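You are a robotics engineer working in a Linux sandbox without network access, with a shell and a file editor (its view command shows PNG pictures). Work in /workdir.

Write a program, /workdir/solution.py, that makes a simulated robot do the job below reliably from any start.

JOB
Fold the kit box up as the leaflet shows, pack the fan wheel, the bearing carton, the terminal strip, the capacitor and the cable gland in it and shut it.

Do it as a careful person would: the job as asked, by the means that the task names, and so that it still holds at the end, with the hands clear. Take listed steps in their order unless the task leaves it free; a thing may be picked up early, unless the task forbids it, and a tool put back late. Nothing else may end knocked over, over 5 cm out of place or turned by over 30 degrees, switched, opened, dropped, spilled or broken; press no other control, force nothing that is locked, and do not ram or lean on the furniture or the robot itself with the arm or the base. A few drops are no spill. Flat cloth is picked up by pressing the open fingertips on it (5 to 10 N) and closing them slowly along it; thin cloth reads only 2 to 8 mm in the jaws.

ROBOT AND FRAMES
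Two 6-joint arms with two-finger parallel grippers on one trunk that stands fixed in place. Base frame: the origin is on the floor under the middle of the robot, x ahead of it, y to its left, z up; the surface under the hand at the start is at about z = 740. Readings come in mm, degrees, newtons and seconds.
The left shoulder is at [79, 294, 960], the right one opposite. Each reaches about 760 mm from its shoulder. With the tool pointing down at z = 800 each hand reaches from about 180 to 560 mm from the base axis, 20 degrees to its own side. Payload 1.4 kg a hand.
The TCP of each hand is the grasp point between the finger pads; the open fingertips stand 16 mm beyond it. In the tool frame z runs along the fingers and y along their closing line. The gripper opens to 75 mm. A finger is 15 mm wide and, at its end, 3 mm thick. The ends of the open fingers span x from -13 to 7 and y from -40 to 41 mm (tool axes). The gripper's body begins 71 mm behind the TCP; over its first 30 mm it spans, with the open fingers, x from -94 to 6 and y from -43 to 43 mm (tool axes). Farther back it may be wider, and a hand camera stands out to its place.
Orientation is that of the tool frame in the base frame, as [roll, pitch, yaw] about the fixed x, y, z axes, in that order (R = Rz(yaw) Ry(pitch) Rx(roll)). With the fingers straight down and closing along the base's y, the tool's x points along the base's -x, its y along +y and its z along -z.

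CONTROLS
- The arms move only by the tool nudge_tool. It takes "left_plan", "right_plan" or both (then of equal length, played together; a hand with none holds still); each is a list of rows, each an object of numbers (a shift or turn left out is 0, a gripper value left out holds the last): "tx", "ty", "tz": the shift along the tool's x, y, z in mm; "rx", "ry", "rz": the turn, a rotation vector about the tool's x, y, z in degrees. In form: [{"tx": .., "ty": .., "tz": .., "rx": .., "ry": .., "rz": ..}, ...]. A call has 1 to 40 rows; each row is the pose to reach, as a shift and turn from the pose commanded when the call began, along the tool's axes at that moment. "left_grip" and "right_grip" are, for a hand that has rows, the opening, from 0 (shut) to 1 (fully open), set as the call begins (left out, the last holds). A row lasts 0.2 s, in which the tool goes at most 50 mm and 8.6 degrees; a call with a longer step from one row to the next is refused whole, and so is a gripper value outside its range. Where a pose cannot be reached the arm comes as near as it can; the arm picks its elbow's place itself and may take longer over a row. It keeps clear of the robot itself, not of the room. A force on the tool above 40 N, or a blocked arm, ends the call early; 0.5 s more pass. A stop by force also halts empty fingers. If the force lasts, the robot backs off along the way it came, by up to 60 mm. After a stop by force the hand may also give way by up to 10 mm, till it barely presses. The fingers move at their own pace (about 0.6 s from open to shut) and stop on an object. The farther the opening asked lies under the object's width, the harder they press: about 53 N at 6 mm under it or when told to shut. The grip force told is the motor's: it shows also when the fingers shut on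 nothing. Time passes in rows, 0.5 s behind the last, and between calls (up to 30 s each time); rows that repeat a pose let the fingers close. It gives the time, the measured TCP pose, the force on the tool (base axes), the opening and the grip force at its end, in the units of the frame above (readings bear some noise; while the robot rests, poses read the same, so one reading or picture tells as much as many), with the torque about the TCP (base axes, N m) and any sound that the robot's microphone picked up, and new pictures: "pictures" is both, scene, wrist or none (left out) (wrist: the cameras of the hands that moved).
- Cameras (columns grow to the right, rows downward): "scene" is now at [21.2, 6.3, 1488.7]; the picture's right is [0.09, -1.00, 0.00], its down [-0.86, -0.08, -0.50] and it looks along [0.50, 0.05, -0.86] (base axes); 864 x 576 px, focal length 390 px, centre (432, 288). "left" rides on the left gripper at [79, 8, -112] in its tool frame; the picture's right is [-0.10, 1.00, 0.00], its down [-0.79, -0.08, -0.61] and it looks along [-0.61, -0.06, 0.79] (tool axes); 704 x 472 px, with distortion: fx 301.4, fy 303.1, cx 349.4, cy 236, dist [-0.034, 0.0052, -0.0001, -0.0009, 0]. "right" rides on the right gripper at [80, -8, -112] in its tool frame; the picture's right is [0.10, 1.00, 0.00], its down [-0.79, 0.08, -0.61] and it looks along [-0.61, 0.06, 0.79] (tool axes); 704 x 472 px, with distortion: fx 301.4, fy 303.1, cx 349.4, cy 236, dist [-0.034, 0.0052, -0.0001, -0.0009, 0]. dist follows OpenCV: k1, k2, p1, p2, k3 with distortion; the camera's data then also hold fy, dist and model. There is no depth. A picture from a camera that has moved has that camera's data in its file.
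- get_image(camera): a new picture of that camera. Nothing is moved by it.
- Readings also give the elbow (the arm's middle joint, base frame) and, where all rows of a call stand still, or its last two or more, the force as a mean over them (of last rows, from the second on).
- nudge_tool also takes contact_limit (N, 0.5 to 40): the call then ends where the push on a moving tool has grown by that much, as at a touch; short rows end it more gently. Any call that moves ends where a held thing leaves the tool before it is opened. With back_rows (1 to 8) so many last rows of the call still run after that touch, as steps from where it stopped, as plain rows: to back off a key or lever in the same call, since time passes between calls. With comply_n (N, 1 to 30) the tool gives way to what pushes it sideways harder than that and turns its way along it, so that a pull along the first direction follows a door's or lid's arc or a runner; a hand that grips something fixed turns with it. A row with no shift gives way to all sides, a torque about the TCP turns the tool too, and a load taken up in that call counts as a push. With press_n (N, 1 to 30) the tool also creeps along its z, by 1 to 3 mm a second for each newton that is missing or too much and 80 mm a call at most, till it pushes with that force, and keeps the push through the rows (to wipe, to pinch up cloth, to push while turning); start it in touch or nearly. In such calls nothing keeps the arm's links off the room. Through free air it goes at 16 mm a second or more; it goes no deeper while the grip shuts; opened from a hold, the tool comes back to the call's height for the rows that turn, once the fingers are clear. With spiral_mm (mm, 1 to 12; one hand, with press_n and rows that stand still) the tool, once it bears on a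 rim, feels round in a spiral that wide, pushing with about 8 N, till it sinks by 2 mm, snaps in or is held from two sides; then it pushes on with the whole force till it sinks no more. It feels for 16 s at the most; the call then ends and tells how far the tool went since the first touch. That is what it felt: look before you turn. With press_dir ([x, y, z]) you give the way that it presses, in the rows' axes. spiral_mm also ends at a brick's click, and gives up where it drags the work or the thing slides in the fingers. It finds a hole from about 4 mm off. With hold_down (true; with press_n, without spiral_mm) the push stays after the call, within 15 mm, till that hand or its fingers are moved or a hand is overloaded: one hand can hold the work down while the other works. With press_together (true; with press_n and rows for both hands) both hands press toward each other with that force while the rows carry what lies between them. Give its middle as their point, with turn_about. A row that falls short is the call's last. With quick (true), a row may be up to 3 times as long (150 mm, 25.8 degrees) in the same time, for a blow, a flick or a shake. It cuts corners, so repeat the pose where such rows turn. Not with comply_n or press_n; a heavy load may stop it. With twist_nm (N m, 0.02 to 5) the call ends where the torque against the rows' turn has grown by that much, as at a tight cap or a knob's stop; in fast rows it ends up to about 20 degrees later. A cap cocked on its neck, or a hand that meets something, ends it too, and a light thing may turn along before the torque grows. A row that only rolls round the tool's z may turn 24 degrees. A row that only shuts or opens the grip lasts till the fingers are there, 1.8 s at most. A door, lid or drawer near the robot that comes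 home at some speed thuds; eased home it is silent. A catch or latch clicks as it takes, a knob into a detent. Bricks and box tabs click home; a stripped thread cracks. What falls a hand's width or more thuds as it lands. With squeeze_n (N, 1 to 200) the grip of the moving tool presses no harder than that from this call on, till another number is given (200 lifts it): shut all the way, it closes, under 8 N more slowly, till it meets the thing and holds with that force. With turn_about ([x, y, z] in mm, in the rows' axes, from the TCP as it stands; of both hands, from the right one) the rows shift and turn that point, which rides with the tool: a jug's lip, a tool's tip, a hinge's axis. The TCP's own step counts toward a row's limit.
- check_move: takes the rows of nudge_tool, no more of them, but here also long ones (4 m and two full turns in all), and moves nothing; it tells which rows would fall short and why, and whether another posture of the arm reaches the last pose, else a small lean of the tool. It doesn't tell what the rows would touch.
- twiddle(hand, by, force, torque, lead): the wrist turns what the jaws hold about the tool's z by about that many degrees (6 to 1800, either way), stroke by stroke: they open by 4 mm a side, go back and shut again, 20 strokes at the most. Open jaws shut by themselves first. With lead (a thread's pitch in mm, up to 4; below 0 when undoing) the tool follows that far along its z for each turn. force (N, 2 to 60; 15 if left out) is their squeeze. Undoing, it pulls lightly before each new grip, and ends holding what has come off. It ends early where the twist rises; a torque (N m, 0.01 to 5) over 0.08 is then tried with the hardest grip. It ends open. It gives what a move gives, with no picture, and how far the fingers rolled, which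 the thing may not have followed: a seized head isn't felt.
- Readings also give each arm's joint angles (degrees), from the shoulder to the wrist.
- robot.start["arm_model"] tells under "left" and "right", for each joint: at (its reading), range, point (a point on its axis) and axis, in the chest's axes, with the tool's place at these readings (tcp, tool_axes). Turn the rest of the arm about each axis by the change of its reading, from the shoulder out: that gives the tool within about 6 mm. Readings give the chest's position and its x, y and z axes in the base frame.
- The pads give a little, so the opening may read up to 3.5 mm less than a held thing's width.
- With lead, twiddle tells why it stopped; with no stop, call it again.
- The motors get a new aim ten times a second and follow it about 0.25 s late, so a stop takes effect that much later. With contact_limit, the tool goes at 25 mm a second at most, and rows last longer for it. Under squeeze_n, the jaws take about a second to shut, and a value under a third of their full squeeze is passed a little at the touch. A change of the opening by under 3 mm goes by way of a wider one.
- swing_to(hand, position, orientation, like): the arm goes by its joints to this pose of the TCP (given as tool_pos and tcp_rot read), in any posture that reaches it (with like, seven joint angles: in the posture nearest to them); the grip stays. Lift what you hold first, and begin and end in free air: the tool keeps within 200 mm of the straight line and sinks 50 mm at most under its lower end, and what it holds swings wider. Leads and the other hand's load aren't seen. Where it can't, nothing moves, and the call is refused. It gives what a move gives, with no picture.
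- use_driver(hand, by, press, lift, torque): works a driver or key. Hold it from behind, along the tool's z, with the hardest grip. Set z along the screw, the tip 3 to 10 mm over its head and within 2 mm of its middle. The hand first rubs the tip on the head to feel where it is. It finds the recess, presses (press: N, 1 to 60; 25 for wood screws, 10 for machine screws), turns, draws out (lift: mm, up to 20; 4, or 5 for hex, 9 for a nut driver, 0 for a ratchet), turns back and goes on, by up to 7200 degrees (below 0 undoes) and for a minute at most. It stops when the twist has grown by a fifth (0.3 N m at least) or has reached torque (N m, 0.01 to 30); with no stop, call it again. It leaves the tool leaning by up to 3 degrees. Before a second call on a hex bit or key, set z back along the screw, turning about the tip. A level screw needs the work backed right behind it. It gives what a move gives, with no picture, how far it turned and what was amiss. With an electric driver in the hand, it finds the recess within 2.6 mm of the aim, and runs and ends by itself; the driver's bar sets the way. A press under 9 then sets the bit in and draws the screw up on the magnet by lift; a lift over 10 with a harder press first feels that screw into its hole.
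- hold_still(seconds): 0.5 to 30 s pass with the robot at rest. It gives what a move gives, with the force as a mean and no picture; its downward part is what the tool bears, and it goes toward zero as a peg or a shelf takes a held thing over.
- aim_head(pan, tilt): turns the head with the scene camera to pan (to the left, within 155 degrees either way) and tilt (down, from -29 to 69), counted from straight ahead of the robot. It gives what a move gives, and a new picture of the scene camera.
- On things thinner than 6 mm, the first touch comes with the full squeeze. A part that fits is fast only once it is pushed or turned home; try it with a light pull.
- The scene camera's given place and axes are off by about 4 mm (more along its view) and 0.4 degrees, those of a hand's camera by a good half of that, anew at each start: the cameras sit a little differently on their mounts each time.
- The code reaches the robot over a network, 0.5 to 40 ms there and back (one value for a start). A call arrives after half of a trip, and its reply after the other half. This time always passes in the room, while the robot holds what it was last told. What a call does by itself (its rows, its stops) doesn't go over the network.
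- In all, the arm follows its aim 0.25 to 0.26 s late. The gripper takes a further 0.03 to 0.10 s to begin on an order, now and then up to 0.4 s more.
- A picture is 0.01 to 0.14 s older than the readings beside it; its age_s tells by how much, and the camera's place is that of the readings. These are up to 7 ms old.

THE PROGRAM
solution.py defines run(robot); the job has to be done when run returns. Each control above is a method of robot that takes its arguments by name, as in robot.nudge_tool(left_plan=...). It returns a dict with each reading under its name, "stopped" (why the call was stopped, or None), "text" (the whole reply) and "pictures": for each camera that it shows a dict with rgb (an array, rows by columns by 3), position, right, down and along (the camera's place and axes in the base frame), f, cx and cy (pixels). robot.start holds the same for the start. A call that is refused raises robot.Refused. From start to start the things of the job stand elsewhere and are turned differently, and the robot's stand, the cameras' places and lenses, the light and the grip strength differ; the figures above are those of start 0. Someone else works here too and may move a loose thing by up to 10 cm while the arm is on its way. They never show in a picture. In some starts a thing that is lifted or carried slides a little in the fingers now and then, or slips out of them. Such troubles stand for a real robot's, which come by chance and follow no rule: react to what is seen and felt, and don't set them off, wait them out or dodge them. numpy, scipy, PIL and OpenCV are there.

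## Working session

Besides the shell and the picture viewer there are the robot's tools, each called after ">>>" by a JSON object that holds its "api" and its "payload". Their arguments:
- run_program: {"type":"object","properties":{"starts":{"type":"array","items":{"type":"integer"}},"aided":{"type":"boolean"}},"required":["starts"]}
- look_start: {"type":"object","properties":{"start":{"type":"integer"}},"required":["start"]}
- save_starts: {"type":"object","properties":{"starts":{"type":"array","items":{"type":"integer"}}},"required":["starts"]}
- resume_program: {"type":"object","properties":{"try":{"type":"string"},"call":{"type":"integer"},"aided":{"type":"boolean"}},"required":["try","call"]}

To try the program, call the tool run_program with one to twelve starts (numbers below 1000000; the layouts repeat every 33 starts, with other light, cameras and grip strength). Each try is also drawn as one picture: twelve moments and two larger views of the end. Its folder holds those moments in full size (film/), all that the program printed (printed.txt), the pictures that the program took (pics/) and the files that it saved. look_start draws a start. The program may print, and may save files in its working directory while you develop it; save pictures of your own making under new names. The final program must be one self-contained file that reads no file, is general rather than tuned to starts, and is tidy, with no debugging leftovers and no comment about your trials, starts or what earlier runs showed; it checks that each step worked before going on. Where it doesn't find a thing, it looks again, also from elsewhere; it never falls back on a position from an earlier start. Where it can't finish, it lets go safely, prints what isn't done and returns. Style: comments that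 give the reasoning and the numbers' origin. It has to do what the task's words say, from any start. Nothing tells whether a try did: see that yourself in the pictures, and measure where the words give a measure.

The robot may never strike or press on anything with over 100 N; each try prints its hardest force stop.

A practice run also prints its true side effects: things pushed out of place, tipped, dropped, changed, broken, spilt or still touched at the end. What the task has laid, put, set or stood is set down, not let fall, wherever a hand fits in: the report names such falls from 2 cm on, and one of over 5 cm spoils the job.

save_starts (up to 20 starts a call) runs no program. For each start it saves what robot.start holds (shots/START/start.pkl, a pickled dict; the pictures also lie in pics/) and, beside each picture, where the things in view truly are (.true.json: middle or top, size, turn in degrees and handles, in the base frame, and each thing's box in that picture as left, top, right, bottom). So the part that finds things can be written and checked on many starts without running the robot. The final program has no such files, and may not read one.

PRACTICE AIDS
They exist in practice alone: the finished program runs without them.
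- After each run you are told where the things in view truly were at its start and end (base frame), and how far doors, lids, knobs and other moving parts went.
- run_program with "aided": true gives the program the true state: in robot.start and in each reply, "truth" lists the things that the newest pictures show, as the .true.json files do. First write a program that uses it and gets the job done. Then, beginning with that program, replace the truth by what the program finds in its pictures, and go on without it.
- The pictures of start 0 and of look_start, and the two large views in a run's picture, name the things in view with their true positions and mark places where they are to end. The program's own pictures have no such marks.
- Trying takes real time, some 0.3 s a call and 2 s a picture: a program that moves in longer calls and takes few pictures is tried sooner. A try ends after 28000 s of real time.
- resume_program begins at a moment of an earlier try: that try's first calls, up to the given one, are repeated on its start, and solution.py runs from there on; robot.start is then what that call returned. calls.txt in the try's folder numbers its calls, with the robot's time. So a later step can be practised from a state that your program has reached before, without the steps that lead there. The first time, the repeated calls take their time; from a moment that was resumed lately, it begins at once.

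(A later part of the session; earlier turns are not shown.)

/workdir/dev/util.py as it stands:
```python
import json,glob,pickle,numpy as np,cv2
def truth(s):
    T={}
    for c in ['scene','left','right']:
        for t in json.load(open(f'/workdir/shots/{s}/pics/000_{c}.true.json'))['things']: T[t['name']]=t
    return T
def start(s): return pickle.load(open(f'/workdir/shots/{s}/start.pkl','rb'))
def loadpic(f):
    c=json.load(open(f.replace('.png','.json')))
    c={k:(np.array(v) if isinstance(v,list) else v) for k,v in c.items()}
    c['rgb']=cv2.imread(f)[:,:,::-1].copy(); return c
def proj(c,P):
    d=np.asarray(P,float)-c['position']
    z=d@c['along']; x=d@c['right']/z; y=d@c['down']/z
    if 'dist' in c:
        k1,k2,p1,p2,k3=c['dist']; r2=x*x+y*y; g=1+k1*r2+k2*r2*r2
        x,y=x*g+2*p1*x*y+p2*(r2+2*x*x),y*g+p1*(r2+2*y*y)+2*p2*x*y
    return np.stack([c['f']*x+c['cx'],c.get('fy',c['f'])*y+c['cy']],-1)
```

```bash
cd /workdir; cat src/c_view.py
```

```text
# ---------------------------------------------------------------------------------- pictures

MAP_CELL = 2.0                              # mm to a cell of the table's map
MAP_X, MAP_Y = np.meshgrid(np.arange(60, 900, MAP_CELL), np.arange(-700, 700, MAP_CELL),
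                           indexing="ij")
MAP_ORIGIN = np.array([MAP_X[0, 0], MAP_Y[0, 0]])


def camera_pose(picture):
    axes = np.c_[picture["right"], picture["down"], picture["along"]]
    return pose(Rotation.from_matrix(axes).as_matrix(), picture["position"])


def cell_of(xy):
    return (np.asarray(xy)[..., :2] - MAP_ORIGIN) / MAP_CELL


def paint(polygons, shape=MAP_X.shape):
    """Mask of polygons whose corners are given as (row, column)."""
    mask = np.zeros(shape, "uint8")
    for polygon in polygons:
        hull = cv2.convexHull(np.round(polygon[:, ::-1] * 16).astype("int32"))
        cv2.fillConvexPoly(mask, hull, 1, shift=4)
    return mask


def grown(mask, cells):
    size = 2 * int(abs(cells)) + 1
    disc = cv2.getStructuringElement(cv2.MORPH_ELLIPSE, (size, size))
    return (cv2.dilate if cells > 0 else cv2.erode)(mask.astype("uint8"), disc) > 0


class View:
    """A picture with the pose of its camera.

    Colours are kept as logarithms and counted from the table's own colour, which takes out the
    camera's brightness and cast: `light` is the brightness, `warm` is red over blue (about 0.7
    on card, in light or shade).
    """

    def __init__(self, picture, camera):
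        self.picture, self.camera = picture, camera
        smooth = cv2.GaussianBlur(picture["rgb"].astype("float32"), (0, 0), 0.6)
        colour = np.log(smooth + 6)
        self.colour = colour - self.table_colour(colour)
        self.light = self.colour.mean(2)
        self.warm = self.colour[..., 0] - self.colour[..., 2]
        self.black = grown(grown((self.light < -0.55) & (self.warm < 0.35), -1), 2)

    def table_colour(self, colour):
        """The commonest colour on the work area among those that are neither dark nor brown."""
        seen = self.mapped(colour)[(abs(MAP_X - 480) < 230) & (abs(MAP_Y) < 500)][::7]
        seen = seen[np.isfinite(seen[:, 0])]
        if len(seen) < 200:
            seen = colour[::5, ::5].reshape(-1, 3)
        seen = seen[seen.mean(1) > np.percentile(seen.mean(1), 75) - 0.5]
        warm = seen[:, 0] - seen[:, 2]
        return np.median(seen[warm < np.percentile(warm, 10) + 0.2], 0)

    def project(self, points, camera=None):
        """Pixels (column, row) of points of the base frame."""
        local = apply(inverse(self.camera if camera is None else camera), points)
        x, y = np.moveaxis(local[..., :2] / np.maximum(local[..., 2:], 1e-3), -1, 0)
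        if "dist" in self.picture:
            k1, k2, p1, p2, _ = self.picture["dist"]
            r2 = np.minimum(x * x + y * y, 4)
            radial = 1 + k1 * r2 + k2 * r2 * r2
            x, y = (x * radial + 2 * p1 * x * y + p2 * (r2 + 2 * x * x),
                    y * radial + p1 * (r2 + 2 * y * y) + 2 * p2 * x * y)
        lens = self.picture
        return np.stack([lens["f"] * x + lens["cx"] - 0.5,
                         lens.get("fy", lens["f"]) * y + lens["cy"] - 0.5], -1)

    def mapped(self, image):
        """An image laid on the table's map; NaN where the camera does not see the table."""
        points = np.stack([MAP_X, MAP_Y, np.full(MAP_X.shape, TABLE_Z)], -1)
        pixels = np.clip(self.project(points), -99, 9999).astype("float32")
        return cv2.remap(image.astype("float32"), pixels, None, cv2.INTER_LINEAR,
                         borderValue=(np.nan,) * 4)

    def shadow(self, points):
        """The map's cells that points in the air hide from the camera."""
        eye = self.camera[:3, 3]
        return cell_of(eye + (points - eye) * (eye[2] - TABLE_Z) / (eye[2] - points[:, 2:]))

    def sample(self, image, pixels, outside=np.nan):
        return map_coordinates(image, [pixels[..., 1], pixels[..., 0]], order=1, cval=outside)


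def hit_distances(frames, eye, targets):
    """Share of the way from the eye to each target at which each panel is met (inf: missed)."""
    shares = np.full((len(frames), len(targets)), np.inf)
    for i, (frame, panel) in enumerate(zip(frames, PANELS.values())):
        start, rays = apply(inverse(frame), eye), (targets - eye) @ frame[:3, :3]
        share = (CARD / 2 - start[2]) / (rays[:, 2] + 1e-9)
        points = start[:2] + share[:, None] * rays[:, :2]
        inside = (points @ panel.normals.T <= panel.reach).all(1) & (share > 0)
        shares[i, inside] = share[inside]
    return shares


class Edges:
    """The marks of a box that a camera should see, and the step of colour expected at each."""

    def __init__(self, box, view):
        self.view = view
        frames, eye = box.panel_frames(), view.camera[:3, 3]
        faces = frames[:, :3, 2] * np.sign(((eye - frames[:, :3, 3] - CARD / 2 * frames[:, :3, 2])
                                            * frames[:, :3, 2]).sum(1))[:, None]
        turns, cut = frames[OWNER, :3, :3], MARKS[:, 6] > 0
        points = np.einsum("nij,nj->ni", turns, MARKS[:, :3]) + frames[OWNER, :3, 3]
        outward = np.einsum("nij,nj->ni", turns, MARKS[:, 3:6])
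        along = np.cross(outward, turns[:, :, 2])
        across = np.cross(along, points - eye)
        across *= (np.sign((across * outward).sum(1)) / np.linalg.norm(across, axis=1))[:, None]
        # A cut edge shows the face that lies farther out, a crease the face towards the camera.
        face = np.sign((np.where(cut[:, None], across, faces[OWNER]) * turns[:, :, 2]).sum(1))
        blockers = hit_distances(frames, eye, points)
        beyond = hit_distances(frames, eye, points + 4 * across)
        blockers[OWNER, np.arange(len(OWNER))] = beyond[OWNER, np.arange(len(OWNER))] = np.inf
        distance = np.linalg.norm(points - eye, axis=1)
        # Light comes mainly from above: an upright face is about 0.6 as bright as a flat one.
        shade = np.log(0.6 + 0.4 * np.maximum(faces[:, 2], -0.5))
        free = np.isinf(beyond.min(0))
        step = np.where(free, 0.6, shade[OWNER] - shade[beyond.argmin(0)])
        points = points + turns[:, :, 2] * (face * CARD / 2)[:, None]
        pixels = view.project(points)
        height, width = view.light.shape
        keep = ((blockers.min(0) > 1 - 2 / distance) & (abs(step) > 0.15)
                & (abs(pixels - [width / 2, height / 2]) < [width / 2 - 4, height / 2 - 4]).all(1))
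        tangent = (view.project(points + along) - pixels)[keep]
        self.normal = tangent[:, ::-1] * [1, -1] / np.linalg.norm(tangent, axis=1)[:, None]
        self.normal *= np.sign((self.normal * (view.project(points + across)
                                               - pixels)[keep]).sum(1))[:, None]
        self.flat = (MARKS[:, :3] + UP * (face * CARD / 2)[:, None])[keep]
        self.owner, self.pixels = OWNER[keep], pixels[keep]
        self.free, self.step = free[keep], step[keep]

    def points(self, box):
        frames = box.panel_frames()[self.owner]
        return np.einsum("nij,nj->ni", frames[:, :3, :3], self.flat) + frames[:, :3, 3]

    def response(self, reach):
        """Seen step over expected step, every half pixel across each mark; NaN where hidden."""
        offsets = np.arange(-reach - 1.5, reach + 1.6, 0.5)
        line = self.pixels[:, None] + offsets[:, None] * self.normal[:, None]
        profile = np.where(self.free[:, None], self.view.sample(self.view.warm, line),
                           self.view.sample(self.view.light, line))
        profile[self.view.sample(self.view.black, line, True)] = np.nan
        return offsets[3:-3], (profile[:, :-6] - profile[:, 6:]) / self.step[:, None]

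    def agreement(self):
        """For each mark: 1 where the edge is there, 0 where it is not, NaN where hidden."""
        return np.clip(self.response(0.5)[1].max(1) / 0.7, 0, 1)

    def score(self):
        return np.nansum(abs(self.step) * (self.agreement() - 0.5))

    def targets(self, reach):
        """The pixel of the best edge near each mark, and a weight for it."""
        offsets, response = self.response(reach)
        response = np.nan_to_num(response)
        best = (response * (1 - 0.4 * (offsets / reach) ** 2))[:, 1:-1].argmax(1) + 1
        before, peak, after = (response[np.arange(len(best)), best + i] for i in (-1, 0, 1))
        fine = np.clip(0.25 * (before - after) / np.minimum(before - 2 * peak + after, -1e-6), -1, 1)
        weight = (peak > 0.35) * np.where(self.free, 1.0, 0.4)
        return self.pixels + (offsets[best] + fine)[:, None] * self.normal, weight


def settle(misses, spread, weight, tolerance):
    """Robust least squares; returns the parameters and their information matrix."""
    values, prior = np.zeros(len(spread)), np.diag(1 / np.square(spread))
    start = misses(values)
    slopes = np.array([(misses(0.01 * step) - start) / 0.01 for step in np.eye(len(spread))]).T
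    for _ in range(6):
        trust = weight / (1 + ((start + slopes @ values) / tolerance) ** 2)
        information = slopes.T @ (slopes * trust[:, None])
        values = -np.linalg.solve(information + prior, slopes.T @ (trust * start))
    return values, information


def refine_box(box, view, keys, reaches=(6, 4, 3, 2)):
    """Moves the named values of the box till its edges lie on those of the picture."""
    for reach in reaches:
        edges = Edges(box, view)
        targets, weight = edges.targets(reach)

        def changed(values, box=box):
            return box.but({key: box[key] + value for key, value in zip(keys, values)})

        def misses(values):
            return ((view.project(edges.points(changed(values))) - targets) * edges.normal).sum(1)

        box = changed(settle(misses, np.full(len(keys), 4.0), weight, reach / 4)[0])
    return box


def refine_camera(box, view, reaches):
    """Moves the view's camera till the known box fits; returns the fit's information matrix."""
    for reach in reaches:
        edges = Edges(box, view)
        (targets, weight), points = edges.targets(reach), edges.points(box)

        def misses(values):
            pixels = view.project(points, view.camera @ small_pose(values))
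            return ((pixels - targets) * edges.normal).sum(1)

        values, information = settle(misses, [10, 10, 10, 3, 3, 3], weight, reach / 5)
        view.camera = view.camera @ small_pose(values)
    return information


def match_outline(box, view, turns):
    """Finds the place and heading at which the box's outline best covers the card in view."""
    card = np.nan_to_num(view.mapped(np.where(view.black, 0, np.clip(view.warm / 0.3 - 1, -1, 1))))
    card = cv2.resize(card, None, fx=0.5, fy=0.5, interpolation=cv2.INTER_AREA)
    margin, best = 80, (-np.inf, box)               # 80 double cells hold the whole blank
    card = np.pad(card, margin)
    for turn in turns:
        turned = box.but({"heading": box["heading"] + turn})
        middle = cell_of([box["x"], box["y"]])
        mask = paint([(view.shadow(outline) - middle) / 2 + margin for outline in turned.outlines()],
                     (2 * margin + 1,) * 2)
        fit = cv2.matchTemplate(card, (mask - 0.5 * (grown(mask, 3) - mask)).astype("float32"),
                                cv2.TM_CCORR)
        if fit.max() > best[0]:
            x, y = MAP_ORIGIN + MAP_CELL * (2 * np.array(np.unravel_index(fit.argmax(), fit.shape))
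                                            + 0.5)
            best = fit.max(), turned.but({"x": x, "y": y})
    return best[1]


def scan_creases(box, view, ranges):
    """Tries all combinations of the given angles and keeps the one that fits best."""
    grid = np.stack(np.meshgrid(*ranges.values()), -1).reshape(-1, len(ranges))
    return max([box] + [box.but(dict(zip(ranges, angles))) for angles in grid],
               key=lambda guess: Edges(guess, view).score())
```

```bash
cd /workdir; cat dev/rig.py dev/steps_f.py dev/s2.py
```

```text
import numpy as np, pickle, sys, os, warnings
warnings.filterwarnings('ignore')
sys.path.insert(0,'/workdir/dev')
from kin import *
from flatfit import boxpose, camT
np.set_printoptions(precision=1,suppress=True,linewidth=200)
H=('left','right')
def rpy(R): return Rot.from_matrix(R).as_euler('xyz',degrees=True).tolist()
def rvec(R): return Rot.from_matrix(R).as_rotvec(degrees=True)
def unit(v): v=np.array(v,float); return v/np.linalg.norm(v)
def frame(z,x):
    z=unit(z); x=unit(np.array(x,float)-z*(z@np.array(x,float))); return np.c_[x,np.cross(z,x),z]
def tip(p,R,off=(0,0,16)): return T4(R,np.array(p,float)-R@np.array(off,float))
def interp(A,B,t): return T4(A[:3,:3]@rv(rvec(A[:3,:3].T@B[:3,:3])*t),A[:3,3]+t*(B[:3,3]-A[:3,3]))
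class Rig:
    def __init__(s,robot,state=None):
        s.robot=robot; s.r=robot.start; s.n=0
        s.cmd={h:s.meas(h) for h in H}; s.B=np.eye(4); s.T={}
        if state:
            import glob
            s.__dict__.update(pickle.load(open(glob.glob('/workdir/runs/%s*/states/%d.pkl'%state)[0],'rb')))
        s.note(s.r)
    def save(s,name=''):
        pickle.dump({k:v for k,v in s.__dict__.items() if k not in('robot','r')},open(f'st{s.n}.pkl','wb')); print('== saved',name,'call',s.n)
    def key(s): return '%.1f_%d_%d'%(s.r['clock'],s.r['left_tool_pos'][0]/3*0,0)
    def keep(s):
        os.makedirs('states',exist_ok=True); pickle.dump({k:v for k,v in s.__dict__.items() if k not in('robot','r')},open(f'states/{s.n}.pkl','wb'))
    def note(s,r):
        for t in r.get('truth') or []: s.T[t['name']]=t
    def call(s,name,**k):
        s.n+=1; r=getattr(s.robot,name)(**k); s.r={**s.r,'truth':None,'pictures':{},**r}; s.note(s.r)
        for c,p in s.r['pictures'].items(): pickle.dump(p,open(f'p{s.n:03d}_{c}.pkl','wb'))
        if name=='nudge_tool': pickle.dump((dict(s.cmd),{k:v for k,v in r.items() if k not in('pictures','text')}),open('log.pkl','ab'))
        if r.get('stopped'): print('STOP',s.n,s.r['stopped'])
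        for l in r['text'].split('\n'):
            if l.split(':')[0] not in r or 'sound' in l or 'click' in l or 'out of reach' in l: print('  TXT',s.n,l[:200].replace('hand out of reach, approached as far as the arm can: ',''))
        return s.r
    def meas(s,h): return T4(Rot.from_euler('xyz',s.r[h+'_tcp_rot'],degrees=True).as_matrix(),s.r[h+'_tool_pos'])
    def swing(s,h,T,box=True):
        T=s.B@T if box else T
        s.call('swing_to',hand=h,position=T[:3,3].tolist(),orientation=rpy(T[:3,:3])); s.cmd[h]=T; s.keep()
    def park(s):
        for h,y in (('left',480),('right',-480)): s.swing(h,T4(DOWN,[300,y,980]),False)
    def move(s,left=None,right=None,speed=100,pics='none',**kw):
        paths={h:[s.cmd[h]]+[s.B@T for T in (p if isinstance(p,list) else [p])] for h,p in (('left',left),('right',right)) if p is not None}
        n=max(len(p) for p in paths.values()); rows={h:[] for h in paths}
        for h,p in paths.items(): p+=[p[-1]]*(n-len(p))
        for i in range(n-1):
            k=max(1,*[int(np.ceil(max(np.linalg.norm(p[i+1][:3,3]-p[i][:3,3])/(speed*.2),np.linalg.norm(rvec(p[i][:3,:3].T@p[i+1][:3,:3]))/8))) for p in paths.values()])
            for h,p in paths.items(): rows[h]+=[interp(p[i],p[i+1],(j+1)/k) for j in range(k)]
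        N=len(next(iter(rows.values())))
        for a in range(0,N,40):
            k=dict(kw)
            for h in rows:
                k[h+'_plan']=[]
                for T in rows[h][a:a+40]:
                    d=np.linalg.inv(s.cmd[h])@T; k[h+'_plan'].append(dict(zip(('tx','ty','tz','rx','ry','rz'),map(float,np.r_[d[:3,3],rvec(d[:3,:3])]))))
                s.cmd[h]=T
            s.call('nudge_tool',pictures=pics if a+40>=N else 'none',**k)
            if s.r['stopped']:
                for h in rows: s.cmd[h]=s.meas(h)
                s.keep(); return False
        s.keep(); return True
    def press(s,h,u,v,R,depth=25,z0=3,off=(0,0,16),**k):
        s.move(**{h:tip([u,v,z0+9],R,off)},**k); s.move(**{h:tip([u,v,z0-depth],R,off)},speed=30)
    def cur(s,h): return np.linalg.inv(s.B)@s.cmd[h]
    def show(s,tag,hs=H,off=(0,0,16)):
        Bi=np.linalg.inv(s.B); o=np.r_[off,1]
        print(s.n,tag,*['| %s cmd %s got %s F %s'%(h[0],(Bi@s.cmd[h]@o)[:3],(Bi@s.meas(h)@o)[:3],s.B[:3,:3].T@s.r[h+'_ft_force']) for h in hs],s.angles() if s.r.get('pictures') else '')
    def angles(s):
        o=[]
        for t in s.r.get('truth') or []:
            if t['name']=='kit box': o.append('box(%d,%d,%d)'%(*t['centre'][:2],t['yaw']+90)+(' tilt%d'%t['tilt'] if t['tilt']>1 else ''))
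            if 'now' in t and abs(t['now'])>1.5 and not any(w in t['name'] for w in getattr(s,'mute',())): o.append(''.join(w[0] for w in t['name'].split()[2:])+('=%.0f' if abs(t['now'])>9 else '=%.1f')%t['now'])
        return ' '.join(sorted(set(o)))
    def look(s,tag=''):
        s.call('get_image',camera='scene'); b=s.T['kit box']; s.B=T4(rv([0,0,b['yaw']+90]),b['centre'][:2]+[740]); print(s.n,tag,s.angles()); s.keep()
    def wait(s,t): s.call('hold_still',seconds=t); s.keep()
    def got(s,h,off=(0,0,16)): return (np.linalg.inv(s.B)@s.meas(h)@np.r_[off,1])[:3]
    def up(s,h,dz=70,**k):
        T=s.cur(h).copy(); T[:3,3]=(np.linalg.inv(s.B)@s.meas(h))[:3,3]; T2=T.copy(); T2[2,3]+=dz; s.move(**{h:[T,T2]},**k)
sind=lambda a:np.sin(np.radians(a)); cosd=lambda a:np.cos(np.radians(a))
SG={'left':1,'right':-1}; OTHER={'left':'right','right':'left'}
def FA(sg,tilt=0): return frame([0,-sg*sind(tilt),-cosd(tilt)],[-1,0,0])
def FB(sg,lean=25,tilt=0): return rv([0,tilt,0])@frame([0,-sg*sind(lean),-cosd(lean)],[0,sg,0])
def rows(g,h,Ts):
    o=[]
    for T in Ts:
        d=np.linalg.inv(g.cmd[h])@g.B@T; o.append(dict(zip(('tx','ty','tz','rx','ry','rz'),map(float,np.r_[d[:3,3],rvec(d[:3,:3])]))))
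    return o

from util import start as _st
_m=_st(3)['arm_model']; CH={h:Chain(_m[h],np.array([0,0,960.])) for h in H}
KJ=np.array([80,80,80,10,10,10.])
def loaded(g,h,T,F,off=(0,0,16)):
    """command (box frame) that leaves the tool at T while it exerts F at the point off"""
    W=g.B@T; q,e=CH[h].ik(W,np.array(g.r[h+'_joint angles'])[J]); A,P,ax=CH[h].fk(q,True)
    tau=(np.cross(ax,(A@np.r_[off,1])[:3]-P)@(g.B[:3,:3]@F[:3])+ax@(g.B[:3,:3]@F[3:]))/1000
    return T@np.linalg.inv(A)@CH[h].fk(q+np.degrees(tau/KJ))
def fmove(g,left=None,right=None,speed=40,df=3,dr=5,**kw):
    """waypoints (T,F): actual tool pose and the force it exerts"""
    if not hasattr(g,'aim'): g.aim={}
    paths={}
    for h,p in (('left',left),('right',right)):
        if p is None: continue
        p=[(T,np.r_[F,0,0,0][:6].astype(float)) for T,F in p]
        a=g.aim.get(h)
        first=(np.linalg.inv(g.B)@a[0],a[1]) if a and len(a[1])==6 and np.allclose(a[2],g.cmd[h]) else (g.cur(h),np.zeros(6))
        paths[h]=[first]+p
    n=max(map(len,paths.values())); out={h:[] for h in paths}
    for p in paths.values(): p+=[p[-1]]*(n-len(p))
    for i in range(n-1):
        k=max(1,*[int(np.ceil(max(np.linalg.norm(p[i+1][0][:3,3]-p[i][0][:3,3])/(speed*.2),np.linalg.norm((p[i+1][1]-p[i][1])*[1,1,1,.012,.012,.012])/df,np.linalg.norm(rvec(p[i][0][:3,:3].T@p[i+1][0][:3,:3]))/dr))) for p in paths.values()])
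        for h,p in paths.items(): out[h]+=[loaded(g,h,interp(p[i][0],p[i+1][0],t),p[i][1]*(1-t)+p[i+1][1]*t) for t in np.arange(1,k+1)/k]
    ok=g.move(**out,speed=240,**kw)
    for h,p in paths.items(): g.aim[h]=(g.B@p[-1][0],p[-1][1],g.cmd[h].copy() if ok else np.eye(4))
    g.keep(); return ok
def fshow(g,tag,h,off=(0,0,16)):
    T=np.linalg.inv(g.B)@g.aim[h][0]; M=np.linalg.inv(g.B)@g.meas(h)
    print(g.n,tag,h[0],'aim',(T@np.r_[off,1])[:3],'got',g.got(h,off),'rot',rvec(M[:3,:3]@T[:3,:3].T),'F',-g.B[:3,:3].T@g.r[h+'_ft_force'],'jaw',g.r[h+'_grip_width'],g.r[h+'_grip_force'],g.angles() if g.r.get('pictures') else '')
from rig import *
Z=(0,0,0)
def shifted(T,d): T=T.copy(); T[:3,3]+=d; return T
def aim(g,h): 
    a=getattr(g,'aim',{}).get(h); return np.linalg.inv(g.B)@a[0] if a and np.allclose(a[2],g.cmd[h]) else g.cur(h)
def rise(g,h,z=85):
    T=aim(g,h); fmove(g,**{h:[(T,Z)]},speed=60); fmove(g,**{h:[(shifted(T,[0,0,z-(T@[0,0,16,1])[2]]),Z)]},speed=150)
def yawclip(g,h,p,x,lim=100):
    P=(g.B@np.r_[p,1])[:2]; x=g.B[:2,:2]@np.array(x)[:2]
    d=np.degrees(np.arctan2(SG[h]*300-P[1],60-P[0])); a=(np.degrees(np.arctan2(x[1],x[0]))-d+180)%360-180
    a=d+np.clip(a,-lim,lim); return np.r_[g.B[:2,:2].T@[cosd(a),sind(a)],0]
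def fhold(g,h,u,v,R=None,F=(0,0,-20),grip=.8):
    R=FB(SG[h]) if R is None else R
    fmove(g,**{h:[(tip([u,v,80],R),Z),(tip([u,v,12],R),Z)],h+'_grip':grip},speed=150); T=tip([u,v,3],R)
    fmove(g,**{h:[(T,(0,0,-2)),(T,F)]},speed=25); return T
def side(g,h):
    sg=SG[h]; o=OTHER[h]
    def W(v,z,t,fh=0,fz=0): return (tip([0,sg*v,z],FA(sg,t)),(0,-sg*fh,fz))
    def A(a,r,t,fh,fz,w=3): return W(111.5+r*cosd(a)+w*sind(a),1.5+r*sind(a)-w*cosd(a),t,fh,fz)
    def go(*pts,**k): fmove(g,**{h:list(pts)},**k)
    go(W(170,85,0),speed=200,**{h+'_grip':0}); fhold(g,o,0,-sg*30,F=(0,sg*3,-22))
    go(W(170,12,3),speed=150); go(W(168,0,3,0,-2),W(159,0,3,3,-2),W(158,0,3,9.5,-5),speed=25); fshow(g,'pre',h)
    go(W(158,6,3,9.5,1.5),W(157,12,3,9.5,1.5),W(153,22,3,9.5,-.5),W(146,32,3,9,-2.5),speed=25,pics='scene'); fshow(g,'lift',h)
    go(W(150,30,3),W(170,30,3),W(170,10,15),speed=100); g.look('rest')
    go(W(168,1,15,0,-1),W(160,1,15,3,-1),W(156,8,15,7,1.5),W(145,22,15,6.5,0),W(132,29,15,5,0),A(90,31,15,5,0),speed=40,pics='scene'); fshow(g,'90',h)
    go(*[A(a,31,15,f*sind(a),f*cosd(a)) for a,f in ((105,5.5),(120,6),(132,7),(142,10))],pics='scene'); fshow(g,'over',h); g.wait(15)
    go(*[A(a,31,15,f*sind(a),f*cosd(a)) for a,f in ((120,3),(100,1))],W(135,35,15),W(135,85,5),speed=80); g.look('side')
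def ear(g,h,e,top=140,t=5):
    sg=SG[h]
    def P(a,f=0,z=22,r=32):
        d=np.array([e*cosd(a),-sg*sind(a),0]); lean=20; p=np.array([e*63.2,sg*111.5,z])+r*d
        b=max(a,10); x=yawclip(g,h,p,[-e*cosd(b),sg*sind(b)])
        return tip(p,frame(-x*sind(lean)-[0,0,cosd(lean)],x)),f*np.array([-e*sind(a+10),-sg*cosd(a+10),0])
    def go(*pts,**k): fmove(g,**{h:list(pts)},**k)
    g.swing(h,P(-60,0,85)[0]); go(P(-60),speed=120,**{h+'_grip':0})
    go(*[P(a,np.interp(a,[-30,10],[0,2.3])) for a in np.linspace(-60,top,20)[1:]],speed=60,pics='scene'); fshow(g,'over',h); g.wait(t)
    go(*[P(a,np.interp(a,[100,top],[0,2.3])) for a in np.linspace(top,55,9)[1:]],P(55,0,85),speed=80); g.look('ear')
def upright(g,h,t=5):
    sg=SG[h]
    def W(v,z,fh=0): return (tip([0,sg*v,z],FA(sg,10)),(0,-sg*fh,0))
    g.swing(h,W(140,85)[0]); fmove(g,**{h:[W(140,32)]},speed=150); fmove(g,**{h:[W(115,32,1),W(114,32,4)]},pics='scene'); fshow(g,'upright',h); g.wait(t)
    fmove(g,**{h:[W(140,32),W(140,85)]},speed=120); g.look('upright')
def front(g,h='right'):
    sg=SG[h]; o=OTHER[h]; V=sg*30
    def W(u,z,t,fh=0,fz=0,v=V): return tip([u,v,z],FB(sg,22,-t)),(fh,0,fz)
    def go(*pts,**k): fmove(g,**{h:list(pts)},**k)
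    g.swing(h,W(-178,90,0)[0]); H0=fhold(g,o,15,-sg*35,F=(-4,0,-22))
    for t,top in ((0,18),(12,60)):
        go(W(-175,12,t),speed=150,**{h+'_grip':0}); go(W(-172,1,t,0,-2),W(-165,1,t,3,-2),W(-164,1,t,8.5,-5),speed=25); fshow(g,'pre',h)
        go(W(-164,6,t,8.5,1),W(-164,18,t,8.5,1),speed=25,pics='scene'); fshow(g,'lift',h)
        if top>20: go(W(-158,30,t,7,2),W(-150,45,t,6,1),W(-128,66,t,5,1,sg*45),speed=25,pics='scene'); fshow(g,'lift',h)
        go(W(-160,top,t),W(-178,top,t),speed=100); g.look('rest')
from steps_f import Z,shifted,aim,rise,yawclip,fhold
from rig import *
UP=np.array([0,0,1.])
def ang(g,n): return g.T['kit box '+n]['now']
class Hinge:
    def __init__(s,g,h,p,e,lam=None):
        s.g=g; s.h=h; s.p=np.r_[p,0.]; s.e=np.r_[unit(e),0]; x=np.cross(s.e,UP)
        P=(g.B@np.r_[s.p,1])[:2]; d=np.array([60,SG[h]*300])-P if lam is None else np.array([0,SG[h]])
        s.x=x*np.sign((g.B[:2,:2]@x[:2])@d); s.dr=0; s.lam=lam or 0
    def y(s,rho): return s.e*cosd(rho)+UP*sind(rho)
    def R(s,rho):
        z=s.e*sind(rho)-UP*cosd(rho); return frame(z*cosd(s.lam)-s.x*sind(s.lam),s.x)
    def W(s,d,z,rho,G,N=0,share=1,fe=0):
        y=s.y(rho+s.dr); c=s.p+s.e*d+UP*z+y*G/2; F=-N*UP+fe*s.e
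        return tip(c,s.R(rho+s.dr)),np.r_[F,np.cross(y*G/2*(1-2*share),F)]
    def C(s,d,z,rho,fe=0,fz=0,M=0,G=0):
        y=s.y(rho+s.dr); c=s.p+s.e*d+UP*z-y*G/2; F=fz*UP+fe*s.e
        return tip(c,s.R(rho+s.dr)),np.r_[F,np.cross(y*G/2,F)+M*np.cross(s.e,UP)]
    def A(s,th,r,rho=None,fe=0,fz=0,M=0,G=0,w=0):
        return s.C(r*cosd(th)+w*sind(th),1.5+r*sind(th)-w*cosd(th),th-90 if rho is None else rho,fe,fz,M,G)
    def state(s):
        g=s.g; M=np.linalg.inv(g.B)@g.meas(s.h); z=M[:3,2]; rho=np.degrees(np.arctan2(z@s.e,-z[2])); G=g.r[s.h+'_grip_width']
        c=(M@[0,0,16,1])[:3]-s.p; i=c-s.y(rho)*G/2; o=c+s.y(rho)*G/2
        return rho,G,np.array([i@s.e,i[2]]),np.array([o@s.e,o[2]])
    def show(s,tag):
        g=s.g; rho,G,i,o=s.state(); F=-g.B[:3,:3].T@g.r[s.h+'_ft_force']
        print(g.n,tag,'rho %.0f G %.1f S %.0f'%(rho,G,g.r[s.h+'_grip_force']),*(['in',i] if G>5 else []),'out',o,'F',np.array([F@s.e,F[2]]),g.angles() if g.r.get('pictures') else '')
    def go(s,*pts,grip=None,tag=None,**k):
        if grip is not None: k[s.h+'_grip']=grip/75
        if tag: k.setdefault('pics','scene')
        ok=fmove(s.g,**{s.h:list(pts)},**k)
        if tag: s.show(tag)
        return ok
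def pinch_up(K,L,top=19,S=22,N=25,t=2):
    g=K.g; K.dr=0
    K.go(K.C(L+7,12,-7,G=75),grip=75,speed=150)
    K.go(K.C(L+7,0,-7,0,-2,G=75),K.C(L-1,0,-7,-4,-2,G=75),speed=15); K.p=K.p+K.e*(K.state()[3][0]-(L-2.8)); d=K.state()[3][0]-75
    K.go(K.W(d,3,-2,75,6,.4,-4),K.W(d,3,-2,75,N,.5,-4),speed=25,df=4); K.dr=K.state()[0]+2
    K.go(K.W(d,3,-2,75,N,.75,-6),grip=0,squeeze_n=8)
    K.go(K.W(d,3,-2,75,N,.8,-6),K.W(d,3,-2,75,N,1,-6),K.W(d,3,1,75,N,1,-6),grip=0,squeeze_n=17,dr=2,tag='sq')
    K.go(K.W(d,3,top,71,N,1,-5),grip=0,squeeze_n=S,dr=2,tag='roll'); ok=K.state()[3][0]>.45*L; g.wait(t)
    K.go(K.W(d,3,top,71,4),grip=75,squeeze_n=200,df=8); K.dr=0
    K.go(K.C(L-30,35,10),K.C(L+5,35,-10),speed=120,dr=8)
    return ok
def side(g,h):
    sg=SG[h]; o=OTHER[h]; K=Hinge(g,h,(0,sg*111.5),(0,sg))
    g.swing(h,K.W(-24,70,0,75)[0]); g.swing(o,tip([15,-sg*70,90],FB(-sg,28))); fhold(g,o,15,-sg*70,FB(-sg,28),F=(0,sg*3,-20),grip=.7)
    for i in range(4):
        if not pinch_up(K,45): continue
        K.go(K.C(60,35,-10),K.C(56,12,-27),grip=0,speed=100,dr=8)
        K.go(K.C(52,1,-27,0,-1.5),speed=15)
        K.go(K.C(43,1,-27,-3,-1),K.C(42,1,-27,-6.5,-1),K.C(38,12,-27,-7,2),K.A(50,34,-25,-5.5,2,w=3),speed=30,tag='50')
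        if K.state()[3][0]>12: break
        K.go(K.C(20,45,-10),K.C(52,45,-10),speed=100)
    A=lambda a,f,r=31: K.A(a,r,-15,-f*sind(a),f*cosd(a),w=3)
    K.go(A(75,5),A(90,5),A(105,5.5),A(120,6,28),A(135,7.5,26),A(153,13,26),tag='over'); g.wait(10)
    K.go(A(120,3),A(100,1),K.C(25,35,-15),K.C(25,85,-5),speed=80); g.look('side'); assert ang(g,h+' side')>75
def ear(g,h,e,t=5):
    top=146 if e<0 else 137
    sg=SG[h]
    def P(a,f=0,z=14,r=33):
        d=np.array([e*cosd(a),-sg*sind(a),0]); N=lambda a:np.array([-e*sind(a),-sg*cosd(a),0]); b=max(a,0); n=N(b)
        p=np.array([e*63.2,sg*111.5,z])+r*d-N(a)*(6.5 if e>0 else 4.5)
        x=N(45+b*.7) if e>0 else yawclip(g,h,p,[-e*cosd(b),sg*sind(b)],108)
        lean=np.interp(b,[0,70],[15,4] if e>0 else [27,13])
        return tip(p,frame(n*sind(lean)-UP*cosd(lean),x)),f*N(a)
    def go(*pts,**k): fmove(g,**{h:list(pts)},**k)
    g.swing(h,P(-35,0,85,40)[0]); go(P(-35,r=40),speed=120,**{h+'_grip':0})
    go(*[P(a,np.interp(a,[-15,10],[0,1.6])) for a in np.linspace(-30,top,15)],speed=60,dr=8,pics='scene'); fshow(g,'ear',h); g.wait(t)
    go(*[P(a,np.interp(a,[100,top],[0,1.6])) for a in np.linspace(top,70,7)[1:]],P(70,0,85),speed=100,dr=8)
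def upright(g,h,t=2):
    K=Hinge(g,h,(0,SG[h]*111.5),(0,SG[h]))
    g.swing(h,K.C(30,85,-10)[0]); K.go(K.C(30,32,-10),K.C(6,32,-10,-.5),K.C(0,32,-10,-1.5),speed=80); g.wait(t)
    K.go(K.C(30,32,-10),K.C(30,85,-10),speed=120); g.look('upright')
def slide(g,h,x,y,th,u=0,v=0,N=14):
    sg=SG[h]; R=FB(sg,10); g.swing(h,tip([u,v,90],R)); T=fhold(g,h,u,v,R,F=(0,0,-N),grip=1)
    M0=np.linalg.inv(g.B)@g.meas(h); D=np.linalg.inv(g.B)@T4(rv([0,0,th]),[x,y,740]); T2=D@T
    d=unit((T2-T)[:3,3]); fmove(g,**{h:[(T,.4*N*d-N*UP),(T2,.45*N*d-N*UP)]},speed=60,pics='scene'); fshow(g,'slide',h)
    T3=np.linalg.inv(g.B)@g.meas(h); fmove(g,**{h:[(T3,Z),(shifted(T3,[0,0,80]),Z)]},speed=100); g.look('slid')
def drag(g,h,x,y,th):
    K=Hinge(g,h,(0,SG[h]*111.5),(0,SG[h])); g.swing(h,K.C(2,85,0)[0]); K.go(K.C(2,20,0),grip=35,speed=120); K.go(K.C(2,20,0),grip=0)
    D=np.linalg.inv(g.B)@T4(rv([0,0,th]),[x,y,740]); T=D@K.C(0,21,0)[0]; K.go((T,Z),speed=80); K.go((T,Z),grip=30); K.go((shifted(T,[0,0,70]),Z),speed=150); g.look('dragged')
def chain(b,a,s,w=0):
    m=(a+b)/2; return 45.1*cosd(b)+6.9*cosd(m)+s*cosd(a)+w*sind(a),1.5+45.1*sind(b)+6.9*sind(m)+s*sind(a)-w*cosd(a)
def lift_front(g,h='right'):
    sg=SG[h]; o=OTHER[h]; K=Hinge(g,h,(-66.5,sg*30),(-1,0),22); G=35
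    g.swing(h,K.C(108,90,0)[0]); g.swing(o,tip([15,-sg*35,90],FB(-sg))); fhold(g,o,15,-sg*35,F=(-4,0,-25))
    good=0
    for i in range(5):
        t,top=((0,36),(-4,58))[good]; F=11.5
        K.go(K.C(110,12,t),speed=150,grip=0); K.go(K.C(106,1,t,0,-2),K.C(98.5,1,t,-3,-2),K.C(97.5,1,t,-6,-4),speed=20); K.show('pre')
        d=K.state()[3][0]-3
        P=lambda z,F,fz: K.C(d-97.5+np.sqrt(97.5**2-z*z),z,t,-F,fz)
        K.go(P(1,F,-4),P(6,F,1),P(20,F,0),P(36,F-1,-1),*([P(top,8,0)] if top>40 else []),speed=25,tag='lift')
        ok=K.state()[3][0]>np.sqrt(d*d-top*top)-18; good+=ok
        if ok: g.wait(2)
        K.go(K.C(96,top,t),K.C(112,top,t),speed=100); g.look('rest')
        if good==2: break
    assert good==2
    t=-22
    K.go(K.C(106,12,t,G=G),speed=100,grip=G); K.go(K.C(100,3,t,G=G),K.C(92,3,t,-4,0,G=G),K.C(84,22,t,-6,2,G=G),K.C(*chain(45,62,22,1.5),t,-5,2,G=G),speed=30,tag='62')
    K.go(K.C(*chain(58,78,18,1.5),t,-5,-1,G=G),tag='78')
    K.go(K.C(*chain(58,78,18),-12,-4,0),grip=0,speed=80,pics='both',tag='pinch'); rise(g,o); g.swing(o,tip([0,-sg*170,110],FB(-sg)))
    K.lam=30
    K.go(K.C(*chain(35,100,18),10,0,-6,250),tag='100'); K.go(K.C(*chain(15,128,18),38,0,-9,330),pics='both',tag='128'); g.wait(5)
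    K.go(K.C(*chain(25,85,18),-5),tag='back'); K.go(K.C(*chain(25,85,18),-5),grip=30); K.go(K.C(55,110,-5),speed=120); g.look('prefold')
```

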